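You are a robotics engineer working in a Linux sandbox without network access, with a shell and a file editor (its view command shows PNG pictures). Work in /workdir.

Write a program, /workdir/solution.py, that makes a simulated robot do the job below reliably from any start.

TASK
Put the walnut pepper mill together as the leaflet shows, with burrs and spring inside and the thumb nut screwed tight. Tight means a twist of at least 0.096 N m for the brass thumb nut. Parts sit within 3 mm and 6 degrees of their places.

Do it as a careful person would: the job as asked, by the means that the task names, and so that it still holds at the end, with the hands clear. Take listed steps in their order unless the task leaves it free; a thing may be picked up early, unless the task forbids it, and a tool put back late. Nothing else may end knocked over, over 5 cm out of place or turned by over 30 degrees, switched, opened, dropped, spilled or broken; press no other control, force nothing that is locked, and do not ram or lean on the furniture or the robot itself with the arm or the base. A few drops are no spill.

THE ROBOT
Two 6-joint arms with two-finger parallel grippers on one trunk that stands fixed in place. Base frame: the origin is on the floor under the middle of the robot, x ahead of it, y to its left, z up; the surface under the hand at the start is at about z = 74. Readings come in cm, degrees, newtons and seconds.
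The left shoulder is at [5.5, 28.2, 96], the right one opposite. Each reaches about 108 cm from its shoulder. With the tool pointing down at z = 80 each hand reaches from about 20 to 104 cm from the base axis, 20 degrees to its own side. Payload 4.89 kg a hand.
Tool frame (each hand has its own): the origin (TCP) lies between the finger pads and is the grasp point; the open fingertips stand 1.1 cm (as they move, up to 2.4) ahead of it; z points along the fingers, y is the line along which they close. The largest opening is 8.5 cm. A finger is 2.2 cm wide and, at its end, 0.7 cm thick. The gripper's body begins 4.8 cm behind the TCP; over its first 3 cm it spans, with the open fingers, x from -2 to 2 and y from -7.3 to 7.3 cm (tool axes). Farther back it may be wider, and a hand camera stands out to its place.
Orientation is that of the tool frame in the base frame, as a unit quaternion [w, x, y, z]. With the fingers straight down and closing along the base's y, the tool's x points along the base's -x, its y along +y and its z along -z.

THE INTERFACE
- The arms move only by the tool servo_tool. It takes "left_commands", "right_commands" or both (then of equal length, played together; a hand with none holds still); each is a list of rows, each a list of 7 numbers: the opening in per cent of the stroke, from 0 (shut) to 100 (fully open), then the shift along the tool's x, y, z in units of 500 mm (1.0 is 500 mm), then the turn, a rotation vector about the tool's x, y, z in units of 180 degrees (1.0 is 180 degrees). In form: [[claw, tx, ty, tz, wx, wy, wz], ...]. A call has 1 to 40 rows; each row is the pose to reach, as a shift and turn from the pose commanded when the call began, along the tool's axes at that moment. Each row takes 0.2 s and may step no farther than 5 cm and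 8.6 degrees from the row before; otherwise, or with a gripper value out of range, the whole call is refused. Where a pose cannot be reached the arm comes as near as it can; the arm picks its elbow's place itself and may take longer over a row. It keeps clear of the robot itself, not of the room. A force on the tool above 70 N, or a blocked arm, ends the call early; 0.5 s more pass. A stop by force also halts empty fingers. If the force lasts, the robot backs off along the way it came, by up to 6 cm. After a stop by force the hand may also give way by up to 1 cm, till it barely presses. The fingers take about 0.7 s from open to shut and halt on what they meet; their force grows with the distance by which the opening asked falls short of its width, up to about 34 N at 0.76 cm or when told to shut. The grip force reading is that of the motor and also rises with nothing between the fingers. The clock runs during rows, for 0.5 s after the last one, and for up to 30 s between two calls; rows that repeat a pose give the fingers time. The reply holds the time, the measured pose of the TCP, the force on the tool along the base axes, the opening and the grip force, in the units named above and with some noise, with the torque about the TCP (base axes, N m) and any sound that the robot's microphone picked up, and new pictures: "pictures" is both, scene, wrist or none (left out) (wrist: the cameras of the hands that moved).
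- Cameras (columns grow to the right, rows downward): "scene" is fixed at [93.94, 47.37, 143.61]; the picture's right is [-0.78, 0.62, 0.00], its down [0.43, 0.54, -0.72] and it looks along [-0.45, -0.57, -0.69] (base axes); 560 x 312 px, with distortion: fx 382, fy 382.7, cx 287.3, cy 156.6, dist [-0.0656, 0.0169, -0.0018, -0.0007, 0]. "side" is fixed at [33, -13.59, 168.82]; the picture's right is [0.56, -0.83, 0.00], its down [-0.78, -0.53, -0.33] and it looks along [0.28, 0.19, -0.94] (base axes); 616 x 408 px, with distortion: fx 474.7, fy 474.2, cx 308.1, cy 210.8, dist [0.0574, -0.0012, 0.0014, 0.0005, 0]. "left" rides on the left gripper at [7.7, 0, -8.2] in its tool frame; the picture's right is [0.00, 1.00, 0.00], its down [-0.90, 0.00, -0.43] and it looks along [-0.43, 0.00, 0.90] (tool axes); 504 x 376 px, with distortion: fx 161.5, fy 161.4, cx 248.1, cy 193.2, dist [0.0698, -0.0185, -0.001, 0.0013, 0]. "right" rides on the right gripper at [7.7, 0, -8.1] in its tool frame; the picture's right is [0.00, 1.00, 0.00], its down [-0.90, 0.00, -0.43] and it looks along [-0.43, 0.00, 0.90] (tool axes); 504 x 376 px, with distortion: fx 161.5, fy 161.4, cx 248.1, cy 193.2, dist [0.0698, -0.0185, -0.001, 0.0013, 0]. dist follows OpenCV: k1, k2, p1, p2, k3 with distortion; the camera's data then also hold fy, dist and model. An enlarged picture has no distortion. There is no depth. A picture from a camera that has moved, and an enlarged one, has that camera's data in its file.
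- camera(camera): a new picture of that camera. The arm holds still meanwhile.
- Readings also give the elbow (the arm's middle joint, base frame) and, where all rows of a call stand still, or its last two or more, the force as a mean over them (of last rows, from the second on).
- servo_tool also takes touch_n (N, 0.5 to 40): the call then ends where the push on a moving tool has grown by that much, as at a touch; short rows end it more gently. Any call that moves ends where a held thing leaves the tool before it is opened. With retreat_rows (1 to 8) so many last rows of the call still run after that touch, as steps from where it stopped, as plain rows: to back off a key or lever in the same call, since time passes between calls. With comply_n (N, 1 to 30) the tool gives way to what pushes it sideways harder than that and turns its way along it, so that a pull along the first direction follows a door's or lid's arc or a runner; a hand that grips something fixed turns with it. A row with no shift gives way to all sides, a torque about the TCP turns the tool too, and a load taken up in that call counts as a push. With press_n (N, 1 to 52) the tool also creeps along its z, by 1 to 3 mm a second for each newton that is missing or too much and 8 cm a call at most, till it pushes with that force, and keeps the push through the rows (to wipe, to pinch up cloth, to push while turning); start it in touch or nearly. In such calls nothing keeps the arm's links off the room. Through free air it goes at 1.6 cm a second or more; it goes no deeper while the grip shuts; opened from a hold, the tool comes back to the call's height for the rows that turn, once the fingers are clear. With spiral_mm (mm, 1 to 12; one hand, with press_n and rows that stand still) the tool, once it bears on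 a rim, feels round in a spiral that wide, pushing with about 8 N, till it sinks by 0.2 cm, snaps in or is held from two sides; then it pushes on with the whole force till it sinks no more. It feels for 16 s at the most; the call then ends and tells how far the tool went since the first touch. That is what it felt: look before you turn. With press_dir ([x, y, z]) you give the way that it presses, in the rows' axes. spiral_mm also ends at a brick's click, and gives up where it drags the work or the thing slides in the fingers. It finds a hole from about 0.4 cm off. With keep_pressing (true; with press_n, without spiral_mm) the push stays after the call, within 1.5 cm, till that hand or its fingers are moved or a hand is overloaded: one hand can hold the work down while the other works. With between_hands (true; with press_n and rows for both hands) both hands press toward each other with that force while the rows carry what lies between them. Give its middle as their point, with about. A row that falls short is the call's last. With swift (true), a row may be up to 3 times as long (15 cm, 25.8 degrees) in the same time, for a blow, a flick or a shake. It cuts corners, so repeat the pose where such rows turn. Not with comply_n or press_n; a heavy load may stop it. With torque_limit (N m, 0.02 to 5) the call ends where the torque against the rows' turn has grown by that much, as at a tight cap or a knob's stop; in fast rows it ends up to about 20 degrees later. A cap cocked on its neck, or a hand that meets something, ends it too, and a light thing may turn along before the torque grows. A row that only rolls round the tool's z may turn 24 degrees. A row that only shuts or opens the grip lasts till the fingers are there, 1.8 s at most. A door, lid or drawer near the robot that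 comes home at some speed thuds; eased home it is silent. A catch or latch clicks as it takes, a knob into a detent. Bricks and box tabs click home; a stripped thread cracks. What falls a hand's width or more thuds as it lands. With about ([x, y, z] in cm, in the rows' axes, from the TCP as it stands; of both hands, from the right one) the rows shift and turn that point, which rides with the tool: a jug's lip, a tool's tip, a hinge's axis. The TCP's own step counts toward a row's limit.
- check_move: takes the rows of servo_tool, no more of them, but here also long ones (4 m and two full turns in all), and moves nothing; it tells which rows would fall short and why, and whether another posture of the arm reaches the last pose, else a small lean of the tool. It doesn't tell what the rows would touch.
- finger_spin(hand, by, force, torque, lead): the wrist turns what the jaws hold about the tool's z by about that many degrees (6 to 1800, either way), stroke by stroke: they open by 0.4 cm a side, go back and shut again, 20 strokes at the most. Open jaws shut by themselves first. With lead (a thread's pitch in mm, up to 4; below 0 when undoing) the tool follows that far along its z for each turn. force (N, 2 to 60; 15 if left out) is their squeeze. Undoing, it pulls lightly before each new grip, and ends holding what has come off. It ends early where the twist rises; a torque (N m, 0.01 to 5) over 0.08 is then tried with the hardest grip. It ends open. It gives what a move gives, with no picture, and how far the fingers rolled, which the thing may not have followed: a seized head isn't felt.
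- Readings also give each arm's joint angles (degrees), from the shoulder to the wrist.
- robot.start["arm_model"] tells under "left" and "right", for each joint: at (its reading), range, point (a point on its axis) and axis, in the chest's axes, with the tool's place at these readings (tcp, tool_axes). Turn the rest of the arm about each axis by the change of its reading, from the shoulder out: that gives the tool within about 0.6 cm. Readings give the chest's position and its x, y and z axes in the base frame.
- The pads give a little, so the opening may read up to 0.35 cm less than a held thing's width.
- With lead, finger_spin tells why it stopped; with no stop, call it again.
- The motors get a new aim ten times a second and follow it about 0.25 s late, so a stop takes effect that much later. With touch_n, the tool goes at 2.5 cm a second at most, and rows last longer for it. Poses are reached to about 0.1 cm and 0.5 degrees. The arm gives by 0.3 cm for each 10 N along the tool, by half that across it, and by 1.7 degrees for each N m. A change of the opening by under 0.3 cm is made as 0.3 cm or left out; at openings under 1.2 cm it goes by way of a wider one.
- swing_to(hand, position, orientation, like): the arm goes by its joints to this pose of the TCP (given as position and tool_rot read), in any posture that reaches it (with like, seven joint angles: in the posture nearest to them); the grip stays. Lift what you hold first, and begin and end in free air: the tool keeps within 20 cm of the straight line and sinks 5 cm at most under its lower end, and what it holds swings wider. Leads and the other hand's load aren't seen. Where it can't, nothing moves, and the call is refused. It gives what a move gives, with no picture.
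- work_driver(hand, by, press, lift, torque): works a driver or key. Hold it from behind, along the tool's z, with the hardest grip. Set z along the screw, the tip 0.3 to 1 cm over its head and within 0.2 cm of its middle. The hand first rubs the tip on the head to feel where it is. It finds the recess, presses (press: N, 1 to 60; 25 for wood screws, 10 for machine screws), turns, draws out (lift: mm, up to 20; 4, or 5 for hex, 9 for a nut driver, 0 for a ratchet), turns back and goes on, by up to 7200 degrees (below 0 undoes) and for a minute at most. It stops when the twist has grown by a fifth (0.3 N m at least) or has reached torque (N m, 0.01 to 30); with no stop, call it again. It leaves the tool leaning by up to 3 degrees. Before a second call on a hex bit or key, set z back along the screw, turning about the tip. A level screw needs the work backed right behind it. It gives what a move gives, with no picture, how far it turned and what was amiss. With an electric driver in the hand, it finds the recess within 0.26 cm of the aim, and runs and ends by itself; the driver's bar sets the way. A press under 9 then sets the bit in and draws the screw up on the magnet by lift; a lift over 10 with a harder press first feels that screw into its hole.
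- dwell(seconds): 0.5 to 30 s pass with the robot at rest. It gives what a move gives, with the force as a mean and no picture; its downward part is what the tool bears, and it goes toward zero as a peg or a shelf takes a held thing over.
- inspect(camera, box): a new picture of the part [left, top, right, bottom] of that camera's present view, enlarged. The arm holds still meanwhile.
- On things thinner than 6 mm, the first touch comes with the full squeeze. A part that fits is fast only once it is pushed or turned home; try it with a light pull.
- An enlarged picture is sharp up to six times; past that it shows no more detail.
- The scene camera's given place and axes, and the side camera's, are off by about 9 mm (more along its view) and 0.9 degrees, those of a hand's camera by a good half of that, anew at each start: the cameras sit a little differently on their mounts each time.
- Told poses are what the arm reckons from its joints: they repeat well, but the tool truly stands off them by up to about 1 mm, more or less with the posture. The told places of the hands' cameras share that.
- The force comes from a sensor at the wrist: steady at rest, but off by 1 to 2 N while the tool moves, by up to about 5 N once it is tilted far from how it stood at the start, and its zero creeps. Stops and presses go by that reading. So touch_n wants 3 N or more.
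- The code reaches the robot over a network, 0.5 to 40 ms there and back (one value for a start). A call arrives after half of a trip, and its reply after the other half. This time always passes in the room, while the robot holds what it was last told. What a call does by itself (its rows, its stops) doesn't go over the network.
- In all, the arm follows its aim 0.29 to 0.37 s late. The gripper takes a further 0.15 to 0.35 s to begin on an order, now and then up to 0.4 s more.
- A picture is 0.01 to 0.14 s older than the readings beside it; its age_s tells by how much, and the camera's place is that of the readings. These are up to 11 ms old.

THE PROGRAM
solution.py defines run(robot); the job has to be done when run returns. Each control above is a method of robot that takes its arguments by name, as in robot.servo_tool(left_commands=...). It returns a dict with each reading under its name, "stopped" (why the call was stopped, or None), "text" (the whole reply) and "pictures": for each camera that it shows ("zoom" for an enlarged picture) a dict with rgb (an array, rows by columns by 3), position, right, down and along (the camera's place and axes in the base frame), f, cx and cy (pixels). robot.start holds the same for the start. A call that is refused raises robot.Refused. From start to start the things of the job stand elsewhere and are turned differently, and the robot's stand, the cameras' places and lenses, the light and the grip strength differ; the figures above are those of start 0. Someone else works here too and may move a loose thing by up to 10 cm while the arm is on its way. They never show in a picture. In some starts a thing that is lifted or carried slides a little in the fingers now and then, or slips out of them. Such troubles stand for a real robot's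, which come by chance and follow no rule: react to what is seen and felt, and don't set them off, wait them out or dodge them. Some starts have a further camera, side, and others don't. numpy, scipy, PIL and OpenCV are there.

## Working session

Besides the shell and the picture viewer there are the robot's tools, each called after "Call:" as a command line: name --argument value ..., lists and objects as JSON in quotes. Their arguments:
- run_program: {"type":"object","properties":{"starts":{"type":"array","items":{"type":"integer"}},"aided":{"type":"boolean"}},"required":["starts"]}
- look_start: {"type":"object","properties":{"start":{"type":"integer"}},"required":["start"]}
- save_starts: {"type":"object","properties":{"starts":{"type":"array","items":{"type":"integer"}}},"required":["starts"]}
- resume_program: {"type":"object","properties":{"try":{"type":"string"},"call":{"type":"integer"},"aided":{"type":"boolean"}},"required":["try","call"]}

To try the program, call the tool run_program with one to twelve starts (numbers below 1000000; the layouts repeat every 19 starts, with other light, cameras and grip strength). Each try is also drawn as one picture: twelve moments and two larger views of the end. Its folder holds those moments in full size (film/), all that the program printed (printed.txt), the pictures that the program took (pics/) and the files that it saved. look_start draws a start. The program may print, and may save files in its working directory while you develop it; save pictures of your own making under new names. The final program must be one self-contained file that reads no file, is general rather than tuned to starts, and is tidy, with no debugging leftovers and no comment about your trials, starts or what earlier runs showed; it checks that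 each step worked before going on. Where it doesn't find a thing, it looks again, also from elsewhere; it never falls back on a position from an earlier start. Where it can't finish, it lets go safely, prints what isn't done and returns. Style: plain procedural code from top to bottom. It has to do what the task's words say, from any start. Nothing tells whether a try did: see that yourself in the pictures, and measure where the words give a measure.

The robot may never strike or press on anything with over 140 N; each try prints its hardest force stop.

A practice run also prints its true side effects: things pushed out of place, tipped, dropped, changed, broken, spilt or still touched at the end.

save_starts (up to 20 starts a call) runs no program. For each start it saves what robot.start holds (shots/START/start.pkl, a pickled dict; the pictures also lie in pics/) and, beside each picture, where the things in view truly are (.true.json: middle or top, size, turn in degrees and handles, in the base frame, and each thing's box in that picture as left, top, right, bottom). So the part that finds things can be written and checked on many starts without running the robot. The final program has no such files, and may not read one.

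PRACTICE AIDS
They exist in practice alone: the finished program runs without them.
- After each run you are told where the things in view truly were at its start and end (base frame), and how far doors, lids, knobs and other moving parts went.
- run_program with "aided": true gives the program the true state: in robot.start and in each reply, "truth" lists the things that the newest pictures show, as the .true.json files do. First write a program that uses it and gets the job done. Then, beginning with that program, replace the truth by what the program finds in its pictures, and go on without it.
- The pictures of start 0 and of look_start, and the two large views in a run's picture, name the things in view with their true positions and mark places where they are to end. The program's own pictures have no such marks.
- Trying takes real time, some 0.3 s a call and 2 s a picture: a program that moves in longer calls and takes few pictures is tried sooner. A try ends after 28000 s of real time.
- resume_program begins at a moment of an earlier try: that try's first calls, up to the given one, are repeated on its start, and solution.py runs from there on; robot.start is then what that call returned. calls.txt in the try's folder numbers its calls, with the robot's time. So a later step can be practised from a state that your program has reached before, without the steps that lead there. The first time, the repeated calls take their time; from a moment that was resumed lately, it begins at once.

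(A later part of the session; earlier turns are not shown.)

```bash
cd /workdir/dev; cat p4_look.py p5_survey.py
```

```text
# ---------------------------------------------------------------- looking through a hand's camera

def snap(cell, hand, box):
    """An enlarged picture of a box in the hand camera's view, as a view in the base frame."""
    arm = cell["arms"][hand]
    picture = control(cell, "inspect", camera=hand, box=[int(round(edge)) for edge in box])["pictures"]["zoom"]
    told = camera_of(picture)
    if "mount" not in arm:
        arm["mount"] = arm["lens"] = inverse(arm["pose"]) @ told
    arm["pose"] = told @ inverse(arm["mount"])
    boxes = [box for each in cell["arms"].values() for box in gripper_boxes(each["pose"], each["width"])[:-1]]
    return make_view(picture["rgb"], arm["pose"] @ arm["lens"], picture["f"], picture["cx"], picture["cy"],
                     [(inverse(pose), half) for pose, half, _ in boxes])


def look(cell, hand, points, margin=0.6):
    """The sharpest view that takes in these points."""
    arm = cell["arms"][hand]
    size = arm["size"]
    local = place(inverse(arm["pose"] @ arm.get("lens", arm["mount"])), points)
    flat = local[:, :2] / np.maximum(local[:, 2:], 1)
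    square = np.minimum((flat ** 2).sum(1, keepdims=True), 2.5)
    pixels = arm["centre"] + arm["f"] * flat * (1 + arm["dist"][0] * square + arm["dist"][1] * square ** 2)
    half = np.ptp(pixels, axis=0) / 2 + margin * arm["f"] / max(local[:, 2].mean(), 5)
    half = size * np.clip((half / size).max(), 1 / 12, 1 / 2)
    middle = np.clip((pixels.min(0) + pixels.max(0)) / 2, half, size - half)
    return snap(cell, hand, np.r_[middle - half, middle + half])


def seen_from(view, base):
    """The same view, told in another frame."""
    return dict(view, pose=inverse(base) @ view["pose"], blocks=[(to_box @ base, half) for to_box, half in view["blocks"]])


def calibrate(cell, hand):
    """Find how the camera really sits on the hand, from its view of the open finger pads."""
    arm = cell["arms"][hand]
    set_jaws(cell, hand, STROKE)
    corner = np.tile(arm["centre"], 2)
    views = [snap(cell, hand, corner + np.array([left, 12, left + 110, 94]) * arm["f"] / 161.5) for left in (-128, 18)]
    pairs = [(PADS, dict(seen_from(view, arm["pose"]), blocks=())) for view in views]
    loose = [0.5] * 3 + [2] * 3
    pose, share = settle(pairs, [PADS_IN_TOOL], lattice([1.5] * 3, 0.12), 0.12, loose)
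    if share > 0.55:
        arm["lens"] = PADS_IN_TOOL @ inverse(refine(pairs, pose, loose)) @ arm["lens"]
    return share > 0.55


def spins(pose, angles):
    return [pose @ frame(rot=turn([0, 0, spin])) for spin in angles]


def find_in_hand(cell, hand):
    """Measure how the load lies between the fingers; it may have slid or turned there."""
    arm = cell["arms"][hand]
    name, held = arm["load"]
    model = MODELS[name]
    pairs = [(model, seen_from(look(cell, hand, place(arm["pose"] @ held, model["skin"]), 0.9), arm["pose"]))]
    depth = 0.02 if name == "spring" else 0.25
    near = settle(pairs, [held], lattice([0.25, 0.15, depth], 0.05), 0.05, [0.3, 0.15, depth, 0.5, 0.5, 4])
    starts = [turned(pose, tip, (0, 0, fingertip(arm["width"]) - 0.6))
              for pose in spins(held, range(-36, 37, 12) if name in KEYED else (0,))
              for tip in itertools.product((0, -8, 8), (0, -8, 8, -16, 16), (0,))]
    wide = settle(pairs, starts, lattice([0.8, 0.15, 0.8], 0.07), 0.07, [0.3, 0.15, 0.3, 5, 5, 5], 8)
    pose, share = wide if wide[1] > near[1] + (0.15 if name == "spring" else 0.07) else near
    if share < 0.3:
        raise Trouble("the %s is not to be made out between the fingers" % name)
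    arm["load"] = name, pose


def on_shaft(cell, name):
    if not {name, "mill"} <= cell["parts"].keys():
        return False
    x, y, z = place(inverse(cell["parts"]["mill"]), cell["parts"][name][:3, 3])
    return np.hypot(x, y) < 0.8 and z > 1


def stands_by_mill(cell, hand, tool, spread):
    """Shifts of a tool pose that show the shaft from either side: (how wide apart they are, from 0 to 2; poses)."""
    arm = cell["arms"][hand]
    eye, tip = (tool @ arm["lens"])[:3, 3], place(cell["parts"]["mill"], SHAFT_TOP * UP)
    ahead, side = unit(tool[:3, 0] * [1, 1, 0]), unit(tool[:3, 1] * [1, 1, 0])
    forward = -0.28 if tool[2, 0] > 0.25 else 0.28
    things = obstacles(cell, hand)
    apart, stands = 0, []
    for sign in (1, -1):
        for scale, ahead_scale in ((1, 1), (1, 0), (0.6, 0.6), (0.6, -1), (0.3, 0.3), (0, -1)):
            offset = (eye[2] - tip[2]) * (ahead_scale * forward * ahead + scale * sign * spread * side)
            stand = shifted(tool, (tip + offset - eye) * [1, 1, 0])
            if room_at(cell, hand, stand, arm["width"], things, True) > 0.4:
                apart += 0.4 + 0.4 * scale + 0.2 * ahead_scale
                stands.append(stand)
                break
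    return apart, stands


def views_of_mill(cell, hand, choices, spread, points):
    """Look from either side of the shaft with one of these {key: (worth, tool pose)}; gives the key and the views."""
    arm, views = cell["arms"][hand], []
    found = {key: stands_by_mill(cell, hand, tool, spread) for key, (_, tool) in choices.items()}
    key = max(choices, key=lambda each: choices[each][0] + 1.5 * found[each][0])
    for stand in sorted(found[key][1], key=lambda pose: np.linalg.norm(pose[:3, 3] - arm["pose"][:3, 3])):
        travel(cell, hand, stand)
        views.append(look(cell, hand, points, 1.0))
        views[-1]["blocks"] += [(inverse(pose), half) for pose, half, _ in load_box(arm, arm["pose"])]
    if not views:
        raise Trouble("there is no room to look at the mill")
    return key, views


def fit_mill(cell, views):
    """Measure the place and turn of the mill as far as it is built."""
    model, expected = MODELS["mill"], at_rest(cell, "mill", cell["parts"]["mill"])
    pose, share = settle([(model, view) for view in views], [expected], lattice([0.9, 0.9, 0], 0.07), 0.07,
                         [0.3, 0.3, 0.05, 0.2, 0.2, 1])
    if share < 0.3:
        raise lose(cell, "mill", expected[:3, 3])
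    shaft = make_model(model["solids"][2:4], 0.1, model["solids"][:2] + model["solids"][4:])
    pairs = [(shaft, view) for view in views]
    loose = [0.08, 0.08, 0.03, 0.1, 0.1, 1 if cell["done"] else 6]
    turns = (0,) if cell["done"] else np.arange(-40, 50, 10)
    fits = [refine(pairs, start, loose, (3, 2, 2, 1.5, 1.5)) for start in spins(pose, turns)]
    pose = refine(pairs, max(fits, key=lambda fit: np.divide(*support(pairs, fit))), loose, (2, 1.5, 1.5))
    cell["parts"]["mill"] = frame(pose[:3, 3], turn([0, 0, heading_of(pose[:3, 0])]))


def fit_on_shaft(cell, name, views):
    """Fit a part at its seat or higher on the shaft; gives its pose, or None if what it would hide shows as well."""
    mill, built = cell["parts"]["mill"], MODELS["mill"]
    model = make_model(raised(SOLIDS[name], SEAT[name]), around=built["solids"])
    pairs, loose = [(model, view) for view in views], [0.15, 0.15, 0.2, 2, 2, 5]
    starts = spins(mill, dict(cone=range(0, 36, 6), crank=range(0, 360, 10)).get(name, (0,)))
    if name == "crank":
        starts += [start @ turned(np.eye(4), [0, 8, 0], (2.0, 0, SEAT[name])) for start in starts]
    way_up = max(SHAFT_TOP - SEAT[name], 1) / 2
    near = settle(pairs, starts, lattice([0.4, 0.4, 0.15], 0.07), 0.07, loose)
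    wide = settle(pairs, starts, lattice([0.25, 0.25, way_up], 0.07) + way_up * UP, 0.07, loose)
    pose, share = wide if wide[1] > near[1] + 0.1 else near
    bare, covered = ([(dict(built, solids=each["solids"]), view) for view in views] for each in (built, model))
    mill = settle(bare, [mill], lattice([0.4, 0.4, 0], 0.07), 0.07, [0.15, 0.15, 0.1, 0.5, 0.5, 2])[0]
    showing, to_hide = np.subtract(support(bare, mill), support(covered, mill))
    doubt = showing / max(to_hide, 1) if pose[2, 3] < mill[2, 3] + 0.5 else 0.2
    if share > max(doubt + 0.18, 0.33) and support(pairs, pose)[1] > 2 * WIDTH[name]:
        return pose @ frame(SEAT[name] * UP)
    return None


def find_on_shaft(cell, hand, name):
    """Look from both sides for a part on the shaft; gives its height over its seat, or None if it isn't there."""
    mill, skin = cell["parts"]["mill"], MODELS[name]["skin"]
    set_jaws(cell, hand, 1.5)
    choices = {heading: (0, frame(place(mill, (SHAFT_TOP + 6) * UP), tool_rot(heading))) for heading in (180, 110, 250)}
    choices["as it is"] = 0.5, cell["arms"][hand]["aim"]
    _, views = views_of_mill(cell, hand, choices, 0.5, place(mill, np.r_[skin, skin + 2 * UP] + SEAT[name] * UP))
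    pose = fit_on_shaft(cell, name, views)
    if pose is None:
        return None
    cell["parts"][name] = pose
    return pose[2, 3] - mill[2, 3] - SEAT[name]


# ---------------------------------------------------------------- finding the board and the parts

TABLE, BOARD_BEVEL = 74.0, 0.25
BOARD_MODEL = make_model([(body([(1, -BOARD[2]), (1, -BOARD_BEVEL)], oblong(*BOARD[:2], (BOARD_CORNER,) * 2)), None)], 0.5)
SURVEY_HEIGHT, SURVEY_HALF, SURVEY_GRAIN = 40.0, 22.0, 0.05
STATIONS = ((-6, 16), (-6, -16), (-1, 0), (-22, 18), (-22, -18), (-6, 36), (-6, -36))


def find_board(cell):
    """Look down with both hands from well above the table, check their cameras and fit the board's outline."""
    for ahead in (62, 72, 52):
        for hand, arm in cell["arms"].items():
            move(cell, hand, lifted(arm["aim"], TABLE + 36))
            move(cell, hand, frame([ahead, 22 * arm["side"], TABLE + 36], tool_rot(180)))
        if not all([calibrate(cell, hand) for hand in HANDS]):
            continue
        views = [snap(cell, hand, [0, 0, *arm["size"]]) for hand, arm in cell["arms"].items()]
        middle = frame([ahead + 3, 0, TABLE + BOARD[2]])
        pose, share = settle([(BOARD_MODEL, view) for view in views], spins(middle, range(-12, 13, 3)),
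                             lattice([18, 24, 1.5], 0.7), 0.7, [2, 2, 2, 0.01, 0.01, 3])
        if share > 0.35:
            top = middle[2, 3] if abs(pose[2, 3] - middle[2, 3]) < 0.3 else pose[2, 3]
            cell["board"] = frame([*pose[:2, 3], top], turn([0, 0, heading_of(pose[:3, 0])]))
            return
    raise Trouble("the board is not to be seen")


def overview(cell, hand, middle):
    """A sharp view straight down on a square of the table, pieced together from enlarged pictures."""
    arm, top = cell["arms"][hand], cell["board"][2, 3]
    park(cell, OTHER[hand])
    stand = frame([middle[0] + 3.5, middle[1], top + SURVEY_HEIGHT - 8], tool_rot(180))
    while posture(arm, stand) is None:
        stand = eased(arm, stand, 0.2)
    travel(cell, hand, stand, STROKE)
    eye, middle = (arm["pose"] @ arm["lens"])[:3, 3], np.r_[middle[:2], top]
    count, f = int(2 * SURVEY_HALF / SURVEY_GRAIN), (eye[2] - top) / SURVEY_GRAIN
    down = dict(pose=frame(eye, tool_rot(90)), f=f, centre=count / 2 + (eye - middle)[1::-1] / SURVEY_GRAIN)
    floor = eye + (eye[2] - top) * ray(down, np.dstack(np.meshgrid(np.arange(count), np.arange(count))))
    colours, weights = np.zeros((count, count, 3)), np.zeros((count, count))
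    half = SURVEY_HALF * np.array([1 / 3, 1 / 2, 0])
    for x, y in ((x, y) for x in (-2, 0, 2) for y in (-1, 1)):
        tile = look(cell, hand, middle + half * ([x, y, 0] + CORNERS), 1.5)
        pixels = project(tile, floor)[0]
        inside = np.minimum(pixels, np.array(tile["rgb"].shape[1::-1]) - 1 - pixels).min(2)
        weight = np.clip(inside / 40, 0, 1) ** 2
        colours += weight[..., None] * sample(tile["rgb"], pixels)
        weights += weight
    view = make_view(colours / np.maximum(weights, 1e-9)[..., None], down["pose"], f, *down["centre"], tile["blocks"])
    return tidy_overview(cell, dict(view, floor_points=floor), weights > 0)


def tidy_overview(cell, view, covered):
    """Note the board's grey, and drop the edges that the board's rim and the view's own border make."""
    floor = view["floor_points"]
    board = view["image"][on_board(cell, floor, -1) & covered]
    rim = on_board(cell, floor, 0.25) & ~on_board(cell, floor, -0.25)
    keep = cv2.erode(np.uint8(covered), np.ones((9, 9))) * np.where(rim, 0.01, 1)
    return dict(view, tensor=np.float32(view["tensor"] * keep[..., None]),
                grey=np.percentile(board, 40, axis=0) if len(board) > 5000 else np.full(3, 170.0))


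def busyness(cell, view, radius):
    """How much a view from above has, within a radius of each place, of sharp edges in several directions."""
    xx, xy, yy = np.moveaxis(view["tensor"], 2, 0)
    weight = (xx + yy) / (xx + yy + (4 * view["floor"]) ** 2) ** 2
    xx, xy, yy = (cv2.GaussianBlur(np.float32(part * weight), (0, 0), radius / SURVEY_GRAIN) for part in (xx, xy, yy))
    before_leaflet = place(inverse(cell["board"]), view["floor_points"])[..., 0] < BOARD[0] + 2
    return np.float32(((xx + yy) / 2 - np.hypot((xx - yy) / 2, xy)) * radius * before_leaflet)


def ways_to_lie(cell, name, spot, step):
    """Lists of rotations for a part that stands, lies toppled, is upside down or leans on the board's edge."""
    headings = np.arange(0, 360, step)
    if name == "crank":
        ways = [[turn([0, 0, heading]) @ turn(tip) for heading in headings]
                for tip in ([0, 0, 0], [90, 0, 0], [-90, 0, 0], [0, -163, 0])]
    else:
        period = dict(mill=360 if "crank" in cell["done"] else 90, cone=180).get(name, 1)
        spun = [turn([0, 0, heading]) for heading in headings if heading < period]
        toppled = [turn(level(heading) * tilt) for heading in headings for tilt in TOPPLED.get(name, ())]
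        ways = [spun, toppled, [rot @ turn([180, 0, 0]) for rot in spun if name not in ("mill", "spring")]]
    for outward in (cell["board"][:3, :3] @ level(heading) for heading in range(0, 360, 90)):
        if spot is not None and MODELS[name]["half"][0] > 1.5 and on_board(cell, spot - 3 * outward) \
                and not on_board(cell, spot + 1.5 * outward):
            ways.append([turn(np.cross(UP, outward) * (27 if name == "ring" else 18)) @ rot for rot in ways[0]])
    return [way for way in ways if way]


def slid_to(eye, points, heights):
    """Points moved along their lines of sight to these heights."""
    return eye + (points - eye) * ((heights - eye[2]) / (points[..., 2] - eye[2]))[..., None]


def colour_match(name, view, pose):
    """From 0 to 1: how well the picture has a part's colours at a pose, taking the board as grey."""
    core = MODELS[name]["core"]
    colours = sample(view["image"], project(view, place(pose, core))[0][None]) / view["grey"]
    hue, tint, light = cv2.cvtColor(np.float32(colours), cv2.COLOR_RGB2HSV)[0].T
    walnut = (hue > 6) & (hue < 27) & (tint > 0.2) | (light < 0.3)
    brass, glare = (hue > 29) & (hue < 66) & (tint > 0.45), (light > 1.1) & (tint < 0.5)
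    plain, knob = tint < 0.3, (core[:, 0] > 4) & (core[:, 2] > 0.7)
    if name == "crank":
        return min((brass | glare)[~knob].mean() / 0.55, walnut[knob].mean() / 0.55, 1)
    right = dict(cone=plain & (light > 0.7), ring=plain & (light < 0.75) | (light < 0.35), spring=plain,
                 barrel=walnut, disc=brass | glare, head=walnut, nut=brass).get(name, plain | walnut)
    return min(right.mean() / 0.55, 1)


def likely_places(cell, name, view, busy):
    """Where a part's middle may be, from a scan of all busy places of a view from above."""
    model, eye, step = MODELS[name], view["pose"][:3, 3], 0.2
    reach = int(min(model["half"].max(), 2.5) / SURVEY_GRAIN)
    floor = view["floor_points"][::4, ::4][cv2.dilate(np.uint8(busy), np.ones((reach, reach)))[::4, ::4] > 0]
    zones = np.floor((floor[:, :2] - eye[:2]) / 15 + 0.5) @ [1, 10]
    found = []
    for rot in sum(ways_to_lie(cell, name, None, 15 if model["size"] > 6.5 else 30), []):
        rise = ((model["middle"] - model["skin"]) @ rot[2]).max()
        middles = slid_to(eye, floor, cell["board"][2, 3] + rise)
        middles = slid_to(eye, middles, ground(cell, middles, 0.5) + rise)
        for zone in np.unique(zones):
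            group = middles[zones == zone]
            pose = frame(group.mean(0) - rot @ model["middle"], rot)
            borne, total = scan([(model, view)], pose, group - group.mean(0), step, 60)
            for _ in range(2):
                best = borne.argmax()
                colour = colour_match(name, view, shifted(pose, group[best] - group.mean(0)))
                found.append((borne[best] * (0.3 + 0.7 * colour) - 0.15 * total, group[best]))
                borne[np.abs(group - group[best]).max(1) < 2] = 0
    places = []
    for worth, middle in sorted(found, key=lambda pair: -pair[0]):
        if worth > 0 and len(places) < 4 and all(np.linalg.norm(middle - other) > 2.5 for other in places):
            places.append(middle)
    return places


def looseness(cell, name, pose):
    """How far a resting part's pose may be off along and about x, y and z."""
    skin = place(pose, MODELS[name]["skin"])
    by_edge = on_board(cell, skin, 0.3).any() and not on_board(cell, place(pose, MODELS[name]["middle"]), -0.5)
    standing = angle(pose[:3, 2], UP) < 5 and not by_edge
    return [0.3, 0.3, 0.015, 0.3, 0.3, 4] if standing else [0.3, 0.3, 0.08, 4, 4, 4]


def fit_resting(cell, name, views, middle, reach, expected=None, favour=0.0):
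    """Try every way in which a part may lie about a point; gives the pose that the views bear out best.

    The way up of an expected pose is given some favour.
    """
    model, eye = MODELS[name], views[-1]["pose"][:3, 3]
    pairs, fits = [(model, view) for view in views], []
    ways = [] if expected is None else [[expected]]
    for rots in ways_to_lie(cell, name, middle, 9):
        spot = middle
        for _ in range(2):
            pose = at_rest(cell, name, frame(spot - rots[0] @ model["middle"], rots[0]))
            spot = slid_to(eye, spot, place(pose, model["middle"])[2])
        ways.append([frame(spot - rot @ model["middle"], rot) for rot in rots])
    for poses in ways:
        pose = settle(pairs, poses, lattice([reach, reach, 0], 0.08), 0.08, looseness(cell, name, poses[0]), 3)[0]
        borne, total = support(pairs, pose)
        as_expected = expected is not None and angle(pose[:3, 2], expected[:3, 2]) < 30
        fits.append(((borne - 0.4 * total) / total ** 0.5 + favour * as_expected, pose))
    return max(fits, key=lambda fit: fit[0])[1]


def guesses(cell, view, names):
    """(worth, name, pose, view) for each fit of a part that a view from above bears out."""
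    found = []
    for name in names:
        busy = busyness(cell, view, 0.6 if MODELS[name]["half"][1] < 2 else 1.6)
        for middle in likely_places(cell, name, view, busy > 0.015):
            pose = fit_resting(cell, name, [view], middle, max(0.7, 0.2 * MODELS[name]["size"]))
            borne, total = support([(MODELS[name], view)], pose)
            borne *= 0.3 + 0.7 * colour_match(name, view, pose)
            borne *= min(sample(busy, project(view, place(pose, MODELS[name]["core"]))[0][None]).max() / 0.03, 1)
            in_front = place(inverse(cell["board"]), place(pose, MODELS[name]["middle"]))[0] < BOARD[0] + 1
            if borne > 0.33 * total and in_front:
                found.append((borne - 0.25 * total, name, pose, view))
    return found


def covered_by(view, name, pose):
    """The coarse cells of a view that a part covers."""
    return set(map(tuple, np.int32(project(view, place(pose, MODELS[name]["core"]))[0] * SURVEY_GRAIN / 0.5)))


def sort_out(found):
    """One pose for each part, the best borne out first, such that no two claim the same place."""
    parts = {}
    for _, name, pose, view in sorted(found, key=lambda guess: -guess[0]):
        if name not in parts:
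            covered = covered_by(view, name, pose)
            if all(len(covered & covered_by(view, *other)) < 0.45 * len(covered) for other in parts.items()):
                parts[name] = pose
    return parts


def survey(cell):
    """Look the table over and place all loose parts anew, from one station after another till none is missing."""
    in_hand = [arm["load"][0] for arm in cell["arms"].values() if arm["load"]]
    names = [name for name in ("mill", *ORDER) if name not in in_hand + cell["done"] and not on_shaft(cell, name)]
    stations = list(place(cell["board"], [[x, y, 0] for x, y in STATIONS]))
    stations[2:2] = [spot for spot in cell["missing"].values() if spot is not None][:1]
    found, parts = [], {}
    for count, middle in enumerate(stations):
        hand = HANDS[int(middle[1] < cell["board"][1, 3])]
        try:
            found += guesses(cell, overview(cell, OTHER[hand] if cell["arms"][hand]["load"] else hand, middle), names)
        except Trouble as trouble:
            print(trouble)
        doubts = [sum(name == other and np.linalg.norm(pose[:3, 3] - spot) < 1.5 for other, spot in cell["mistakes"])
                  for _, name, pose, _ in found]
        parts = sort_out([(guess[0] / (1 + doubt), *guess[1:]) for guess, doubt in zip(found, doubts)
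                          if doubt < 2 or count == len(stations) - 1])
        if count > 0 and all(name in parts for name in cell["missing"]):
            break
    if "mill" in parts and "mill" not in cell["missing"] and \
            np.linalg.norm((parts["mill"] - cell["parts"]["mill"])[:3, 3]) < 0.6:
        del parts["mill"]
    cell["parts"].update(parts)
    cell["missing"] = {name: spot for name, spot in cell["missing"].items() if name not in parts}


def teeth_showing(views, pose):
    """Whether the ring's top has the light tips of its teeth: 1 if so, -1 if not, 0 if the views don't show it."""
    bearings = np.radians(np.arange(360))
    circle, ripples = np.c_[np.cos(bearings), np.sin(bearings), np.zeros(360)], []
    for view in views:
        eye, tips = place(inverse(pose), view["pose"][:3, 3]), 1.11 * circle + 1.66 * UP
        sight = tips[:, None] + unit(eye - tips)[:, None] * np.linspace(0.15, 4, 25)[:, None]
        clear = ~solid_at(MODELS["ring"], sight).any(1) & ~blocked(view, place(pose, tips))
        for radius in np.arange(1.02, 1.21, 0.03) if clear.mean() > 0.3 and eye[2] > 4 else ():
            light = sample(view["image"], project(view, place(pose, radius * circle + 1.65 * UP))[0][None])[0].sum(1) + 1
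            ripple = light / np.convolve(np.r_[light[-10:], light, light[:9]], np.ones(20) / 20, "valid") - 1
            ripples.append(2 * abs((ripple * np.exp(18j * bearings))[clear].mean()))
    return np.sign(max(ripples) - 0.1) if ripples else 0


def ring_way_up(cell, views, pose, expected):
    """The ring's outline is the same at both ends: choose the end by its teeth, or else as expected."""
    ends = [pose, pose @ frame(1.8 * UP, turn([180, 0, 0]))]
    trusted = cell["ring_flips"] < 2
    pose = max(ends, key=lambda end: 2 * trusted * teeth_showing(views, end) + 0.5 * end[:3, 2] @ expected[:3, 2])
    cell["ring_flips"] += pose[2, 2] < -0.5 < expected[2, 2]
    return pose
```

```bash
cd /workdir/dev; cat p6_handle.py p8_main.py dbg.py r6.py mk.sh
```

```text
# ---------------------------------------------------------------- choosing a grip

def grip_on(name, rot, centre, limits, aside=0.0):
    """A part's pose in the tool frame when a point of it is held near the fingertips.

    rot is the tool's rotation in the part's frame; limits are (direction, distance) pairs in that frame: how far
    the pads may reach from the point.
    """
    tip = fingertip(WIDTH[name]) - PAD_CORNER
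    corners = np.array([[x * (1.1 - PAD_CORNER), 0, tip] for x in (-1, 1)])
    point = np.array([-aside, 0, tip - 0.6])
    for direction, distance in limits * 6:
        way = (direction @ rot) * [1, 0, 1]
        over = ((corners - point) @ way).max() + PAD_CORNER * np.linalg.norm(way) - distance
        point = point + max(over, 0) * way / max(way @ way, 0.1)
    return inverse(frame(centre - rot @ point, rot))


def upright_grip(name, spin, lean, extra=0.0, at=(0, 0, 0)):
    return grip_on(name, tool_rot(spin, lean), at + (LOWEST[name] + extra + 0.5) * UP, [(-UP, 0.5)],
                   0.3 * np.sign(lean) * (abs(lean) < 35))


def back_off(tool, distance):
    """A pose on the way in to a grip: as nearly above it as the open fingers allow."""
    return shifted(tool, distance * unit(UP - tool[2, 1] * tool[:3, 1]))


def strain(arm, tool):
    """How awkward a pose is for an arm, from 0 to about 1."""
    stance = posture(arm, tool)
    return 0.5 * (stance["roll"] / 166) ** 4 + 5 * max(stance["stretch"] - 0.85, 0) + \
        max(-tool[1, 3] * arm["side"], 0) / 60


def rate(cell, hand, tool, width, things, loaded=False):
    """The worth of a pose that is reached from above: its room, less its strain; None where it won't do."""
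    room = room_at(cell, hand, tool, width, things)
    for height in (3, 7, 11, 15, 19):
        if room > 0.15:
            room = min(room, room_at(cell, hand, back_off(tool, height), width, things, loaded))
    return min(room, 1.2) - 0.4 * strain(cell["arms"][hand], tool) if room > 0.15 else None


def pick_ratings(cell, hand, name, grips):
    """(worth, grip, opening) for each grip with which a loose part can be taken."""
    points, weights = obstacles(cell, hand, [name], False)
    own = place(cell["parts"][name], MODELS[name]["skin"])
    things = np.concatenate([points, own]), np.r_[weights, np.full(len(own), 4.0)]
    for held in grips:
        tool, width = cell["parts"][name] @ inverse(held), grip_width(name, held)
        for play, cost in ((1.6, 0), (0.9, 0.3)) if tool[2, 2] < -0.45 else ():
            worth = rate(cell, hand, tool, width + play, things)
            if worth is not None:
                yield worth - cost, held, width + play


def seat_ratings(cell, hand, name, held, turns):
    """{turn on the shaft: worth} for each turn with which a held part can be brought to its seat."""
    things, mill = obstacles(cell, hand, [name, "mill"], False), cell["parts"]["mill"]
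    rated = {}
    for spin, pose in zip(turns, spins(mill @ frame((SEAT[name] + 0.3) * UP), turns)):
        if name == "crank" and np.abs(wrap(heading_of(pose[:3, 0]) - np.array(cell["crank_headings"]))).min() > 45:
            continue
        swept = spins(shifted(pose, (SHOULDER - SEAT[name]) * UP), (-KEY_PLAY, KEY_PLAY) if name in KEYED else ())
        if all(room_at(cell, hand, each @ inverse(held), WIDTH[name], things) > 0.15 for each in swept):
            rated[spin] = rate(cell, hand, pose @ inverse(held), WIDTH[name] + 1.2, things)
    return {spin: worth for spin, worth in rated.items() if worth is not None}


def plan_mount(cell, name, hands=HANDS):
    """The best (hand, grip, opening) that takes a part from where it lies straight to its seat, or None."""
    tilt, plans = angle(cell["parts"][name][:3, 2], UP), []
    for hand, (rank, lean) in itertools.product(hands if tilt < 40 else (), enumerate(LEANS[name])):
        seats = seat_ratings(cell, hand, name, upright_grip(name, 0, lean), range(0, 360, 15))
        for extra, spin in itertools.product((0, 0.3) if name == "crank" or tilt > 8 else (0,), range(0, 360, 15)):
            fitting = [worth for turned_by, worth in seats.items() if name not in KEYED or (turned_by - spin) % 90 == 0]
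            if name == "crank":
                fitting = seat_ratings(cell, hand, name, upright_grip(name, spin, lean), range(0, 360, 90)).values()
            grips = [upright_grip(name, spin, lean, extra)] if fitting else []
            plans += [(worth + max(fitting) - 0.5 * rank - extra, hand, held, opening)
                      for worth, held, opening in pick_ratings(cell, hand, name, grips)]
    return max(plans, key=lambda plan: plan[0])[1:] if plans else None


def shifting_grips(cell, name):
    """Grips with which a part can be carried elsewhere and, where it doesn't stand, turned toward upright."""
    part, all_round = cell["parts"][name], range(0, 360, 15)
    tilt, down = angle(part[:3, 2], UP), -part[2, :3]
    if tilt < 40:
        holds = [(0, (0, 0, 0))] + [(0.3, (0, 0, 0))] * (tilt > 8 or name == "crank") + [(0.9, KNOB)] * (name == "crank")
        return [upright_grip(name, spin, lean, extra, at)
                for spin in all_round for lean in (0, 25, -25, 45) for extra, at in holds]
    centre = KNOB + 1.35 * UP if name == "crank" and tilt < 125 else WAIST[name] * UP
    middle = place(part, centre)
    floor, base = (down, middle[2] - ground(cell, middle) - 0.2), (-UP, min(centre[2] - 0.15, 0.9))
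    if tilt > 125:
        return [grip_on(name, tool_rot(spin, lean), centre, [floor, (-np.sign(lean) * level(spin), WIDTH[name] / 2 - 0.15)])
                for spin in all_round for lean in (-150, -135, -120, 120, 135, 150, 180)]
    grips = [grip_on(name, tool_rot(heading_of(down) + spin, lean), centre, [floor] + [base] * (abs(lean) < 70))
             for spin in (-15, 0, 15, 165, 180, 195) for size in (35, 45, 55, 65, 90, 115) for lean in (-size, size)]
    if name not in ("mill", "barrel", "crank"):
        headings = [heading_of(axis) + spin for axis in (part[:3, 2], cell["board"][:3, 0]) for spin in range(0, 360, 90)]
        grips += [grip_on(name, part[:3, :3].T @ tool_rot(heading, lean), MODELS[name]["middle"], [floor], aside)
                  for heading in headings for lean in (0, -25, 25) for aside in (0, -0.4, 0.4)]
    return grips


def ways_down(name, held):
    """(cost, lean of the hand) for setting a load down, the cheapest first: upright, or as near to it as may be."""
    half = MODELS[name]["half"]
    steepest, ways = np.degrees(np.arctan2(half[:2].max(), half[2])), []
    for lean in np.arange(-55, 56, 2.5):
        tilt = angle(tool_rot(0, lean) @ held[:3, 2], UP)
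        costs = [rest / 60 + abs(tilt - rest) / 20 for rest in (*TOPPLED.get(name, ()), 180)]
        ways.append((min(1.5 * tilt / steepest, *costs) + abs(lean) / 1000, lean))
    return sorted(ways)


def plan_shift(cell, name, hands=HANDS):
    """The best (hand, grip, opening) for moving a part to a better place, or None."""
    plans = [(worth - 1.5 * ways_down(name, held)[0][0] - 0.5 * (askew(held) or np.hypot(*held[:2, 3]) > 4.5),
              hand, held, opening)
             for hand in hands for worth, held, opening in pick_ratings(cell, hand, name, shifting_grips(cell, name))]
    return max(plans, key=lambda plan: plan[0])[1:] if plans else None


def free_spots(cell, name, near):
    """Places on the board with room all round, a little way from where a part was, the best first."""
    spots = place(cell["board"], lattice([8, 22, 0], 2) - [1, 0, 0])
    spots = spots[np.linalg.norm((spots - near)[:, :2], axis=1) > 4]
    room = np.full(len(spots), 7.0)
    for other, pose in cell["parts"].items():
        points = place(pose, MODELS[other]["skin"])
        gaps = np.linalg.norm(spots[:, None, :2] - points[:, :2], axis=2) - 0.4 * (points[:, 2] - spots[:, 2:])
        room = np.minimum(room, gaps.min(1) - MODELS[name]["half"][0] + 1)
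    unhandy = np.abs(spots[:, 1]) + np.abs(spots[:, 0] - 62)
    cost = 0.04 * np.linalg.norm(spots - near, axis=1) + (0.2 if name == "mill" else 0.03) * unhandy - room
    return spots[np.argsort(cost)]


def plan_set_down(cell, hand):
    """The best pose on the board for the load; one that will lie on its side is turned to face a hand."""
    arm = cell["arms"][hand]
    name, held = arm["load"]
    things, spots = obstacles(cell, hand), free_spots(cell, name, arm["pose"][:3, 3])[:48:4]
    for _, lean in ways_down(name, held)[::2]:
        places = []
        for (rank, spot), heading in itertools.product(enumerate(spots), range(0, 360, 20)):
            part = frame(rot=tool_rot(heading, lean)) @ held
            part = at_rest(cell, name, shifted(part, spot - place(part, MODELS[name]["middle"])))
            worth = rate(cell, hand, shifted(part @ inverse(held), 0.3 * UP), arm["width"] + 1.2, things, True)
            if worth is not None:
                places.append((worth - 0.15 * rank + abs(part[1, 2]), part))
        if places:
            return max(places, key=lambda pair: pair[0])[1]
    raise Trouble("there is no room to put the %s down" % name)


def stand_off(tool, distance):
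    return shifted(tool, -distance * unit(tool[:3, 2] * [1, 1, 0]) + 0.1 * distance * UP)


def plan_hold(cell, hand):
    """The best (worth, tool pose) for steadying the foot while the other hand turns the nut, or None."""
    mill = cell["parts"]["mill"]
    above = [frame(place(mill, height * UP), tool_rot(heading)) for height in (16.4, 21) for heading in range(0, 360, 45)]
    stances = [posture(cell["arms"][OTHER[hand]], tool) for tool in above]
    if stances.count(None) > 4:
        return None
    boxes = [box for tool in above for box in gripper_boxes(tool, 3)[10:]]
    column = points_on(boxes + link_boxes(next(filter(None, stances))["joints"]))
    things = obstacles(cell, hand, other_arm=False)
    plans = []
    for spin in range(0, 360, 10):
        tool = mill @ inverse(upright_grip("mill", spin, 60))
        worth = rate(cell, hand, stand_off(tool, 8), STROKE, things)
        if worth is not None and min(room_at(cell, hand, stand_off(tool, d), STROKE, things) for d in (0, 3)) > 0.15:
            boxes = gripper_boxes(tool, STROKE)[11:12] + link_boxes(posture(cell["arms"][hand], tool)["joints"])
            apart = clearance(cell, boxes, (column, np.full(len(column), 0.5)))
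            if apart > 0.3:
                plans.append((worth + apart, tool))
    return max(plans, key=lambda plan: plan[0], default=None)


def crank_headings(cell):
    """The ways in which the crank may point so that a hand can still steady the mill for the nut."""
    headings = []
    for mill in spins(cell["parts"]["mill"], (0,) if "crank" in cell["done"] else (0, 90, 180, 270)):
        built = {name: mill @ frame(SEAT[name] * UP) for name in ("barrel", "head", "crank")}
        if any(plan_hold(dict(cell, parts=dict(built, mill=mill)), hand) for hand in HANDS):
            headings.append(heading_of(mill[:3, 0]))
    return headings


# ---------------------------------------------------------------- the job

def free_hands(cell):
    """Lift both hands clear; a hand lets go of a nut that is on its thread."""
    for hand, arm in cell["arms"].items():
        if arm["screwing"]:
            cell["missing"]["nut"] = arm["pose"][:3, 3]
            let_go(cell, hand, arm["pose"] @ arm["load"][1])
        if not arm["steadies"]:
            rise(cell, hand)
    for hand, arm in cell["arms"].items():
        if arm["steadies"]:
            park(cell, OTHER[hand])
            leave_mill(cell, hand)
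            rise(cell, hand)


def recover(cell, name):
    """After a mishap: free the hands, find out where things are, and put down what is still held."""
    free_hands(cell)
    spot = cell["missing"].get(name)
    if spot is not None and "mill" in cell["parts"] and np.linalg.norm((spot - cell["parts"]["mill"][:3, 3])[:2]) < 3:
        hand = min(HANDS, key=lambda each: np.linalg.norm(cell["arms"][each]["pose"][:3, 3] - spot))
        park(cell, OTHER[hand])
        cell["parts"].pop(name, None)
        if name != "nut":
            return confirm(cell, hand, name)
        if find_on_shaft(cell, hand, name) is not None:
            del cell["missing"][name]
    if cell["missing"] or not on_shaft(cell, name):
        survey(cell)
    for hand, arm in cell["arms"].items():
        if arm["load"] and "mill" not in cell["missing"]:
            set_down(cell, hand)


def stands_well(cell):
    """Whether the mill stands flat, clear of the board's edge, and where both hands can work on it."""
    mill = cell["parts"]["mill"]
    if angle(mill[:3, 2], UP) > 4 or on_board(cell, mill[:3, 3], -2) != on_board(cell, mill[:3, 3], 2.5):
        return False
    cell["crank_headings"] = crank_headings(cell)
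    return len(cell["crank_headings"]) >= (1 if cell["done"] else 3)


def advance(cell, name):
    """Take the next step with a part."""
    for needed in ("mill", name):
        if needed in cell["missing"]:
            raise Trouble("the %s has not been found" % needed)
    if not stands_well(cell):
        shift(cell, "mill")
    elif name == "nut":
        fasten(cell)
    elif plan_mount(cell, name) is None:
        shift(cell, name)
    else:
        hand = take(cell, name, plan_mount)
        if hand:
            let_go(cell, hand, bring_to_seat(cell, hand))
            confirm(cell, hand, name)


def put_on(cell, name):
    troubled = False
    for _ in range(30):
        try:
            (recover if troubled else advance)(cell, name)
            troubled = False
        except Trouble as trouble:
            print(trouble)
            troubled = True
        if name in cell["done"]:
            return
    raise Trouble("the %s could not be put on" % name)


def withdraw(cell):
    """Put down whatever is still held and take both hands out of the way."""
    for step, hand in ((step, hand) for step in ("free", "set down", "park") for hand in HANDS):
        try:
            if step == "free":
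                free_hands(cell)
            elif step == "park":
                park(cell, hand)
            elif cell["arms"][hand]["load"]:
                set_down(cell, hand)
        except Trouble as trouble:
            print(trouble)


def run(robot):
    cell = dict(robot=robot, arms={hand: make_arm(robot.start, hand) for hand in HANDS}, parts={}, done=[],
                missing=dict.fromkeys(("mill", *ORDER)), mistakes=[], ring_flips=0, crank_headings=[])
    MODELS["mill"] = mill_model([])
    try:
        find_board(cell)
        survey(cell)
        for name in ORDER:
            put_on(cell, name)
    except Trouble as trouble:
        print(trouble)
    if "board" in cell:
        withdraw(cell)
    undone = [name for name in ORDER if name not in cell["done"]]
    print("not done: " + ", ".join(undone) if undone else "the mill is put together")
# ---- development tail
import pickle, time, traceback
np.set_printoptions(precision=2, suppress=True, linewidth=160)
NAMES={'mill foot':'foot','white cone burr':'cone','grey ring burr':'ring','steel spring':'spring','walnut barrel':'barrel','brass bearing disc':'disc','walnut mill head':'head','brass crank':'crank','brass thumb nut':'nut','grey plastic board':'board'}
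D=dict(truth={},n=0,t=0,log=open('log.txt','w'))
import builtins
def log(*a): builtins.print('%.1f'%D['t'],*a,file=D['log'],flush=True)
def note(r):
    for t in r.get('truth',[]) or []:
        if t['name'] in NAMES: D['truth'][NAMES[t['name']]]=t
    D['t']=r.get('time',D['t'])
_control=control
def control(cell,name,**a):
    r=_control(cell,name,**a); note(r); D['calls']=D.get('calls',0)+1
    if name=='inspect': D['pic']=r['pictures']['zoom']
    else:
        h=D['h']=a.get('hand') or ('left' if 'left_commands' in a else 'right' if 'right_commands' in a else D['h'])
        log('#%d'%D['calls'],name,h,len(a.get(h+'_commands',[])),{k:v for k,v in a.items() if 'commands' not in k},cell['arms'][h]['pose'][:3,3],'F',r[h+'_ft_force'],'T',r[h+'_wrist_torque'],'w',r[h+'_grip_width'],'j7',r[h+'_joint angles'][6],r['stopped'] or '',
            ' | '.join(l for l in r['text'].split('\n') if not l.startswith(('left_','right_','time:','chest')) and 'joints allow' not in l))
    return r
_snap=snap
def snap(cell,hand,box):
    v=_snap(cell,hand,box); D['n']+=1; v['id']=D['n']; p=D['pic']; a=cell['arms'][hand]
    if not D.get('nosave'): pickle.dump(dict(jpg=cv2.imencode('.png',p['rgb'])[1],pose=v['pose'],f=v['f'],c=v['centre'],blocks=v['blocks'],hand=hand,tool=a['pose'],lens=a['lens'],width=a['width'],load=a['load'],parts=dict(cell.get('parts',{})),done=list(cell.get('done',[])),board=cell.get('board'),truth=dict(D['truth'])),open('v%03d.pkl'%D['n'],'wb'))
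    log('#%d'%D['calls'],'view',D['n'],hand,np.round(box))
    return v
_settle=settle
def settle(pairs,*a,**k):
    pose,q=_settle(pairs,*a,**k)
    if not D.get('quiet'):
        nm=[n for n,m in MODELS.items() if m is pairs[0][0]]
        log('   fit',nm,[v.get('id') for _,v in pairs],'%.2f'%q,pose[:3,3],'z',pose[:3,2],'yaw %.1f'%heading_of(pose[:3,0]))
        D.setdefault('fits',[]).append((nm[0] if nm and nm[0]!='mill' else pairs[0][0]['solids'],[(v.get('id'),v['pose']) for _,v in pairs],pose,q)); pickle.dump(D['fits'],open('fits.pkl','wb'))
    return pose,q
def truth_pose(t):
    p=np.array(t['centre'],float); p[2]=t['foot_top_z'][0]
    if t['name']=='brass crank': p-=2.4*level(t['yaw'])
    return frame(p,turn([0,0,t['yaw']]))
def true_survey(cell):
    b=D['truth']['board']; cell['board']=frame(b['centre'][:2]+[b['foot_top_z'][1]],turn([0,0,b['yaw']+90]))
    cell['parts']={n:truth_pose(t) for n,t in D['truth'].items() if n!='board'}
def checkpoint(cell,tag):
    pickle.dump(({k:v for k,v in cell.items() if k not in('robot','reply')},D['truth']),open('ck_%s_%d.pkl'%(tag,D['calls']),'wb')); log('checkpoint',tag,D['calls'])
def tr(*names): return ' '.join('%s %s %s tilt %s yaw %s;'%(n,D['truth'][n]['centre'],D['truth'][n]['foot_top_z'],D['truth'][n]['tilt'],D['truth'][n]['yaw']) for n in names)
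def save_view(v,name,**more):
    pickle.dump(dict(jpg=cv2.imencode('.png',np.uint8(np.clip(v['rgb']+.5,0,255)))[1],pose=v['pose'],f=v['f'],c=v['centre'],blocks=v['blocks'],truth=dict(D['truth']),**more),open(name+'.pkl','wb'))
_print=print
def print(*a):
    log('PRINT',*a)
    if not (str(a[0]).startswith('the ') and str(a[0]).endswith(' is on')): _print('%.0f #%d'%(D['t'],D['calls']),*a)
_advance=advance
def advance(cell,name):
    checkpoint(cell,name); return _advance(cell,name)
_overview=overview
def overview(cell,hand,middle):
    D['nosave']=1
    try: v=_overview(cell,hand,middle)
    finally: D['nosave']=0
    save_view(v,'mos_%d'%D['calls'],board=cell['board'],covered=np.packbits(v['rgb'].sum(2)>0),arms=cell['arms']); return v
_guesses=guesses
def guesses(*a):
    D['quiet']=1; g=_guesses(*a); D['quiet']=0
    log('guesses',' '.join('%s %.0f %s t%.0f;'%(n,w,np.round(place(p,MODELS[n]['middle']),1),angle(p[:3,2],UP)) for w,n,p,v in g)); return g
_fit_resting=fit_resting
def fit_resting(cell,name,views,*a):
    q=D.get('quiet'); D['quiet']=1; p=_fit_resting(cell,name,views,*a); D['quiet']=q
    if not q:
        s=np.divide(*support([(MODELS[name],v) for v in views],p))
        log('   rest',name,[v['id'] for v in views],'%.2f'%s,p[:3,3],'z',p[:3,2],'yaw %.1f'%heading_of(p[:3,0]))
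        D.setdefault('fits',[]).append((name if name!='mill' else MODELS[name]['solids'],[(v.get('id'),v['pose']) for v in views],p,s))
    return p
def wrapped(fn):
    def f(cell,*a):
        r=fn(cell,*a); log('==',fn.__name__,[x for x in a if isinstance(x,(str,float))],'->',r if np.ndim(r)==0 else ''); return r
    return f
for _n in ('find_on_shaft','lowest_release','shift','calibrate','prove_twist','spin_nut','stands_well','thread','lower'): globals()[_n]=wrapped(globals()[_n])
_teeth=teeth_showing
def teeth_showing(*a):
    r=_teeth(*a); log('teeth',r); return r
#!/bin/bash
cd /workdir/dev; cat "$@" > ../solution.py
```

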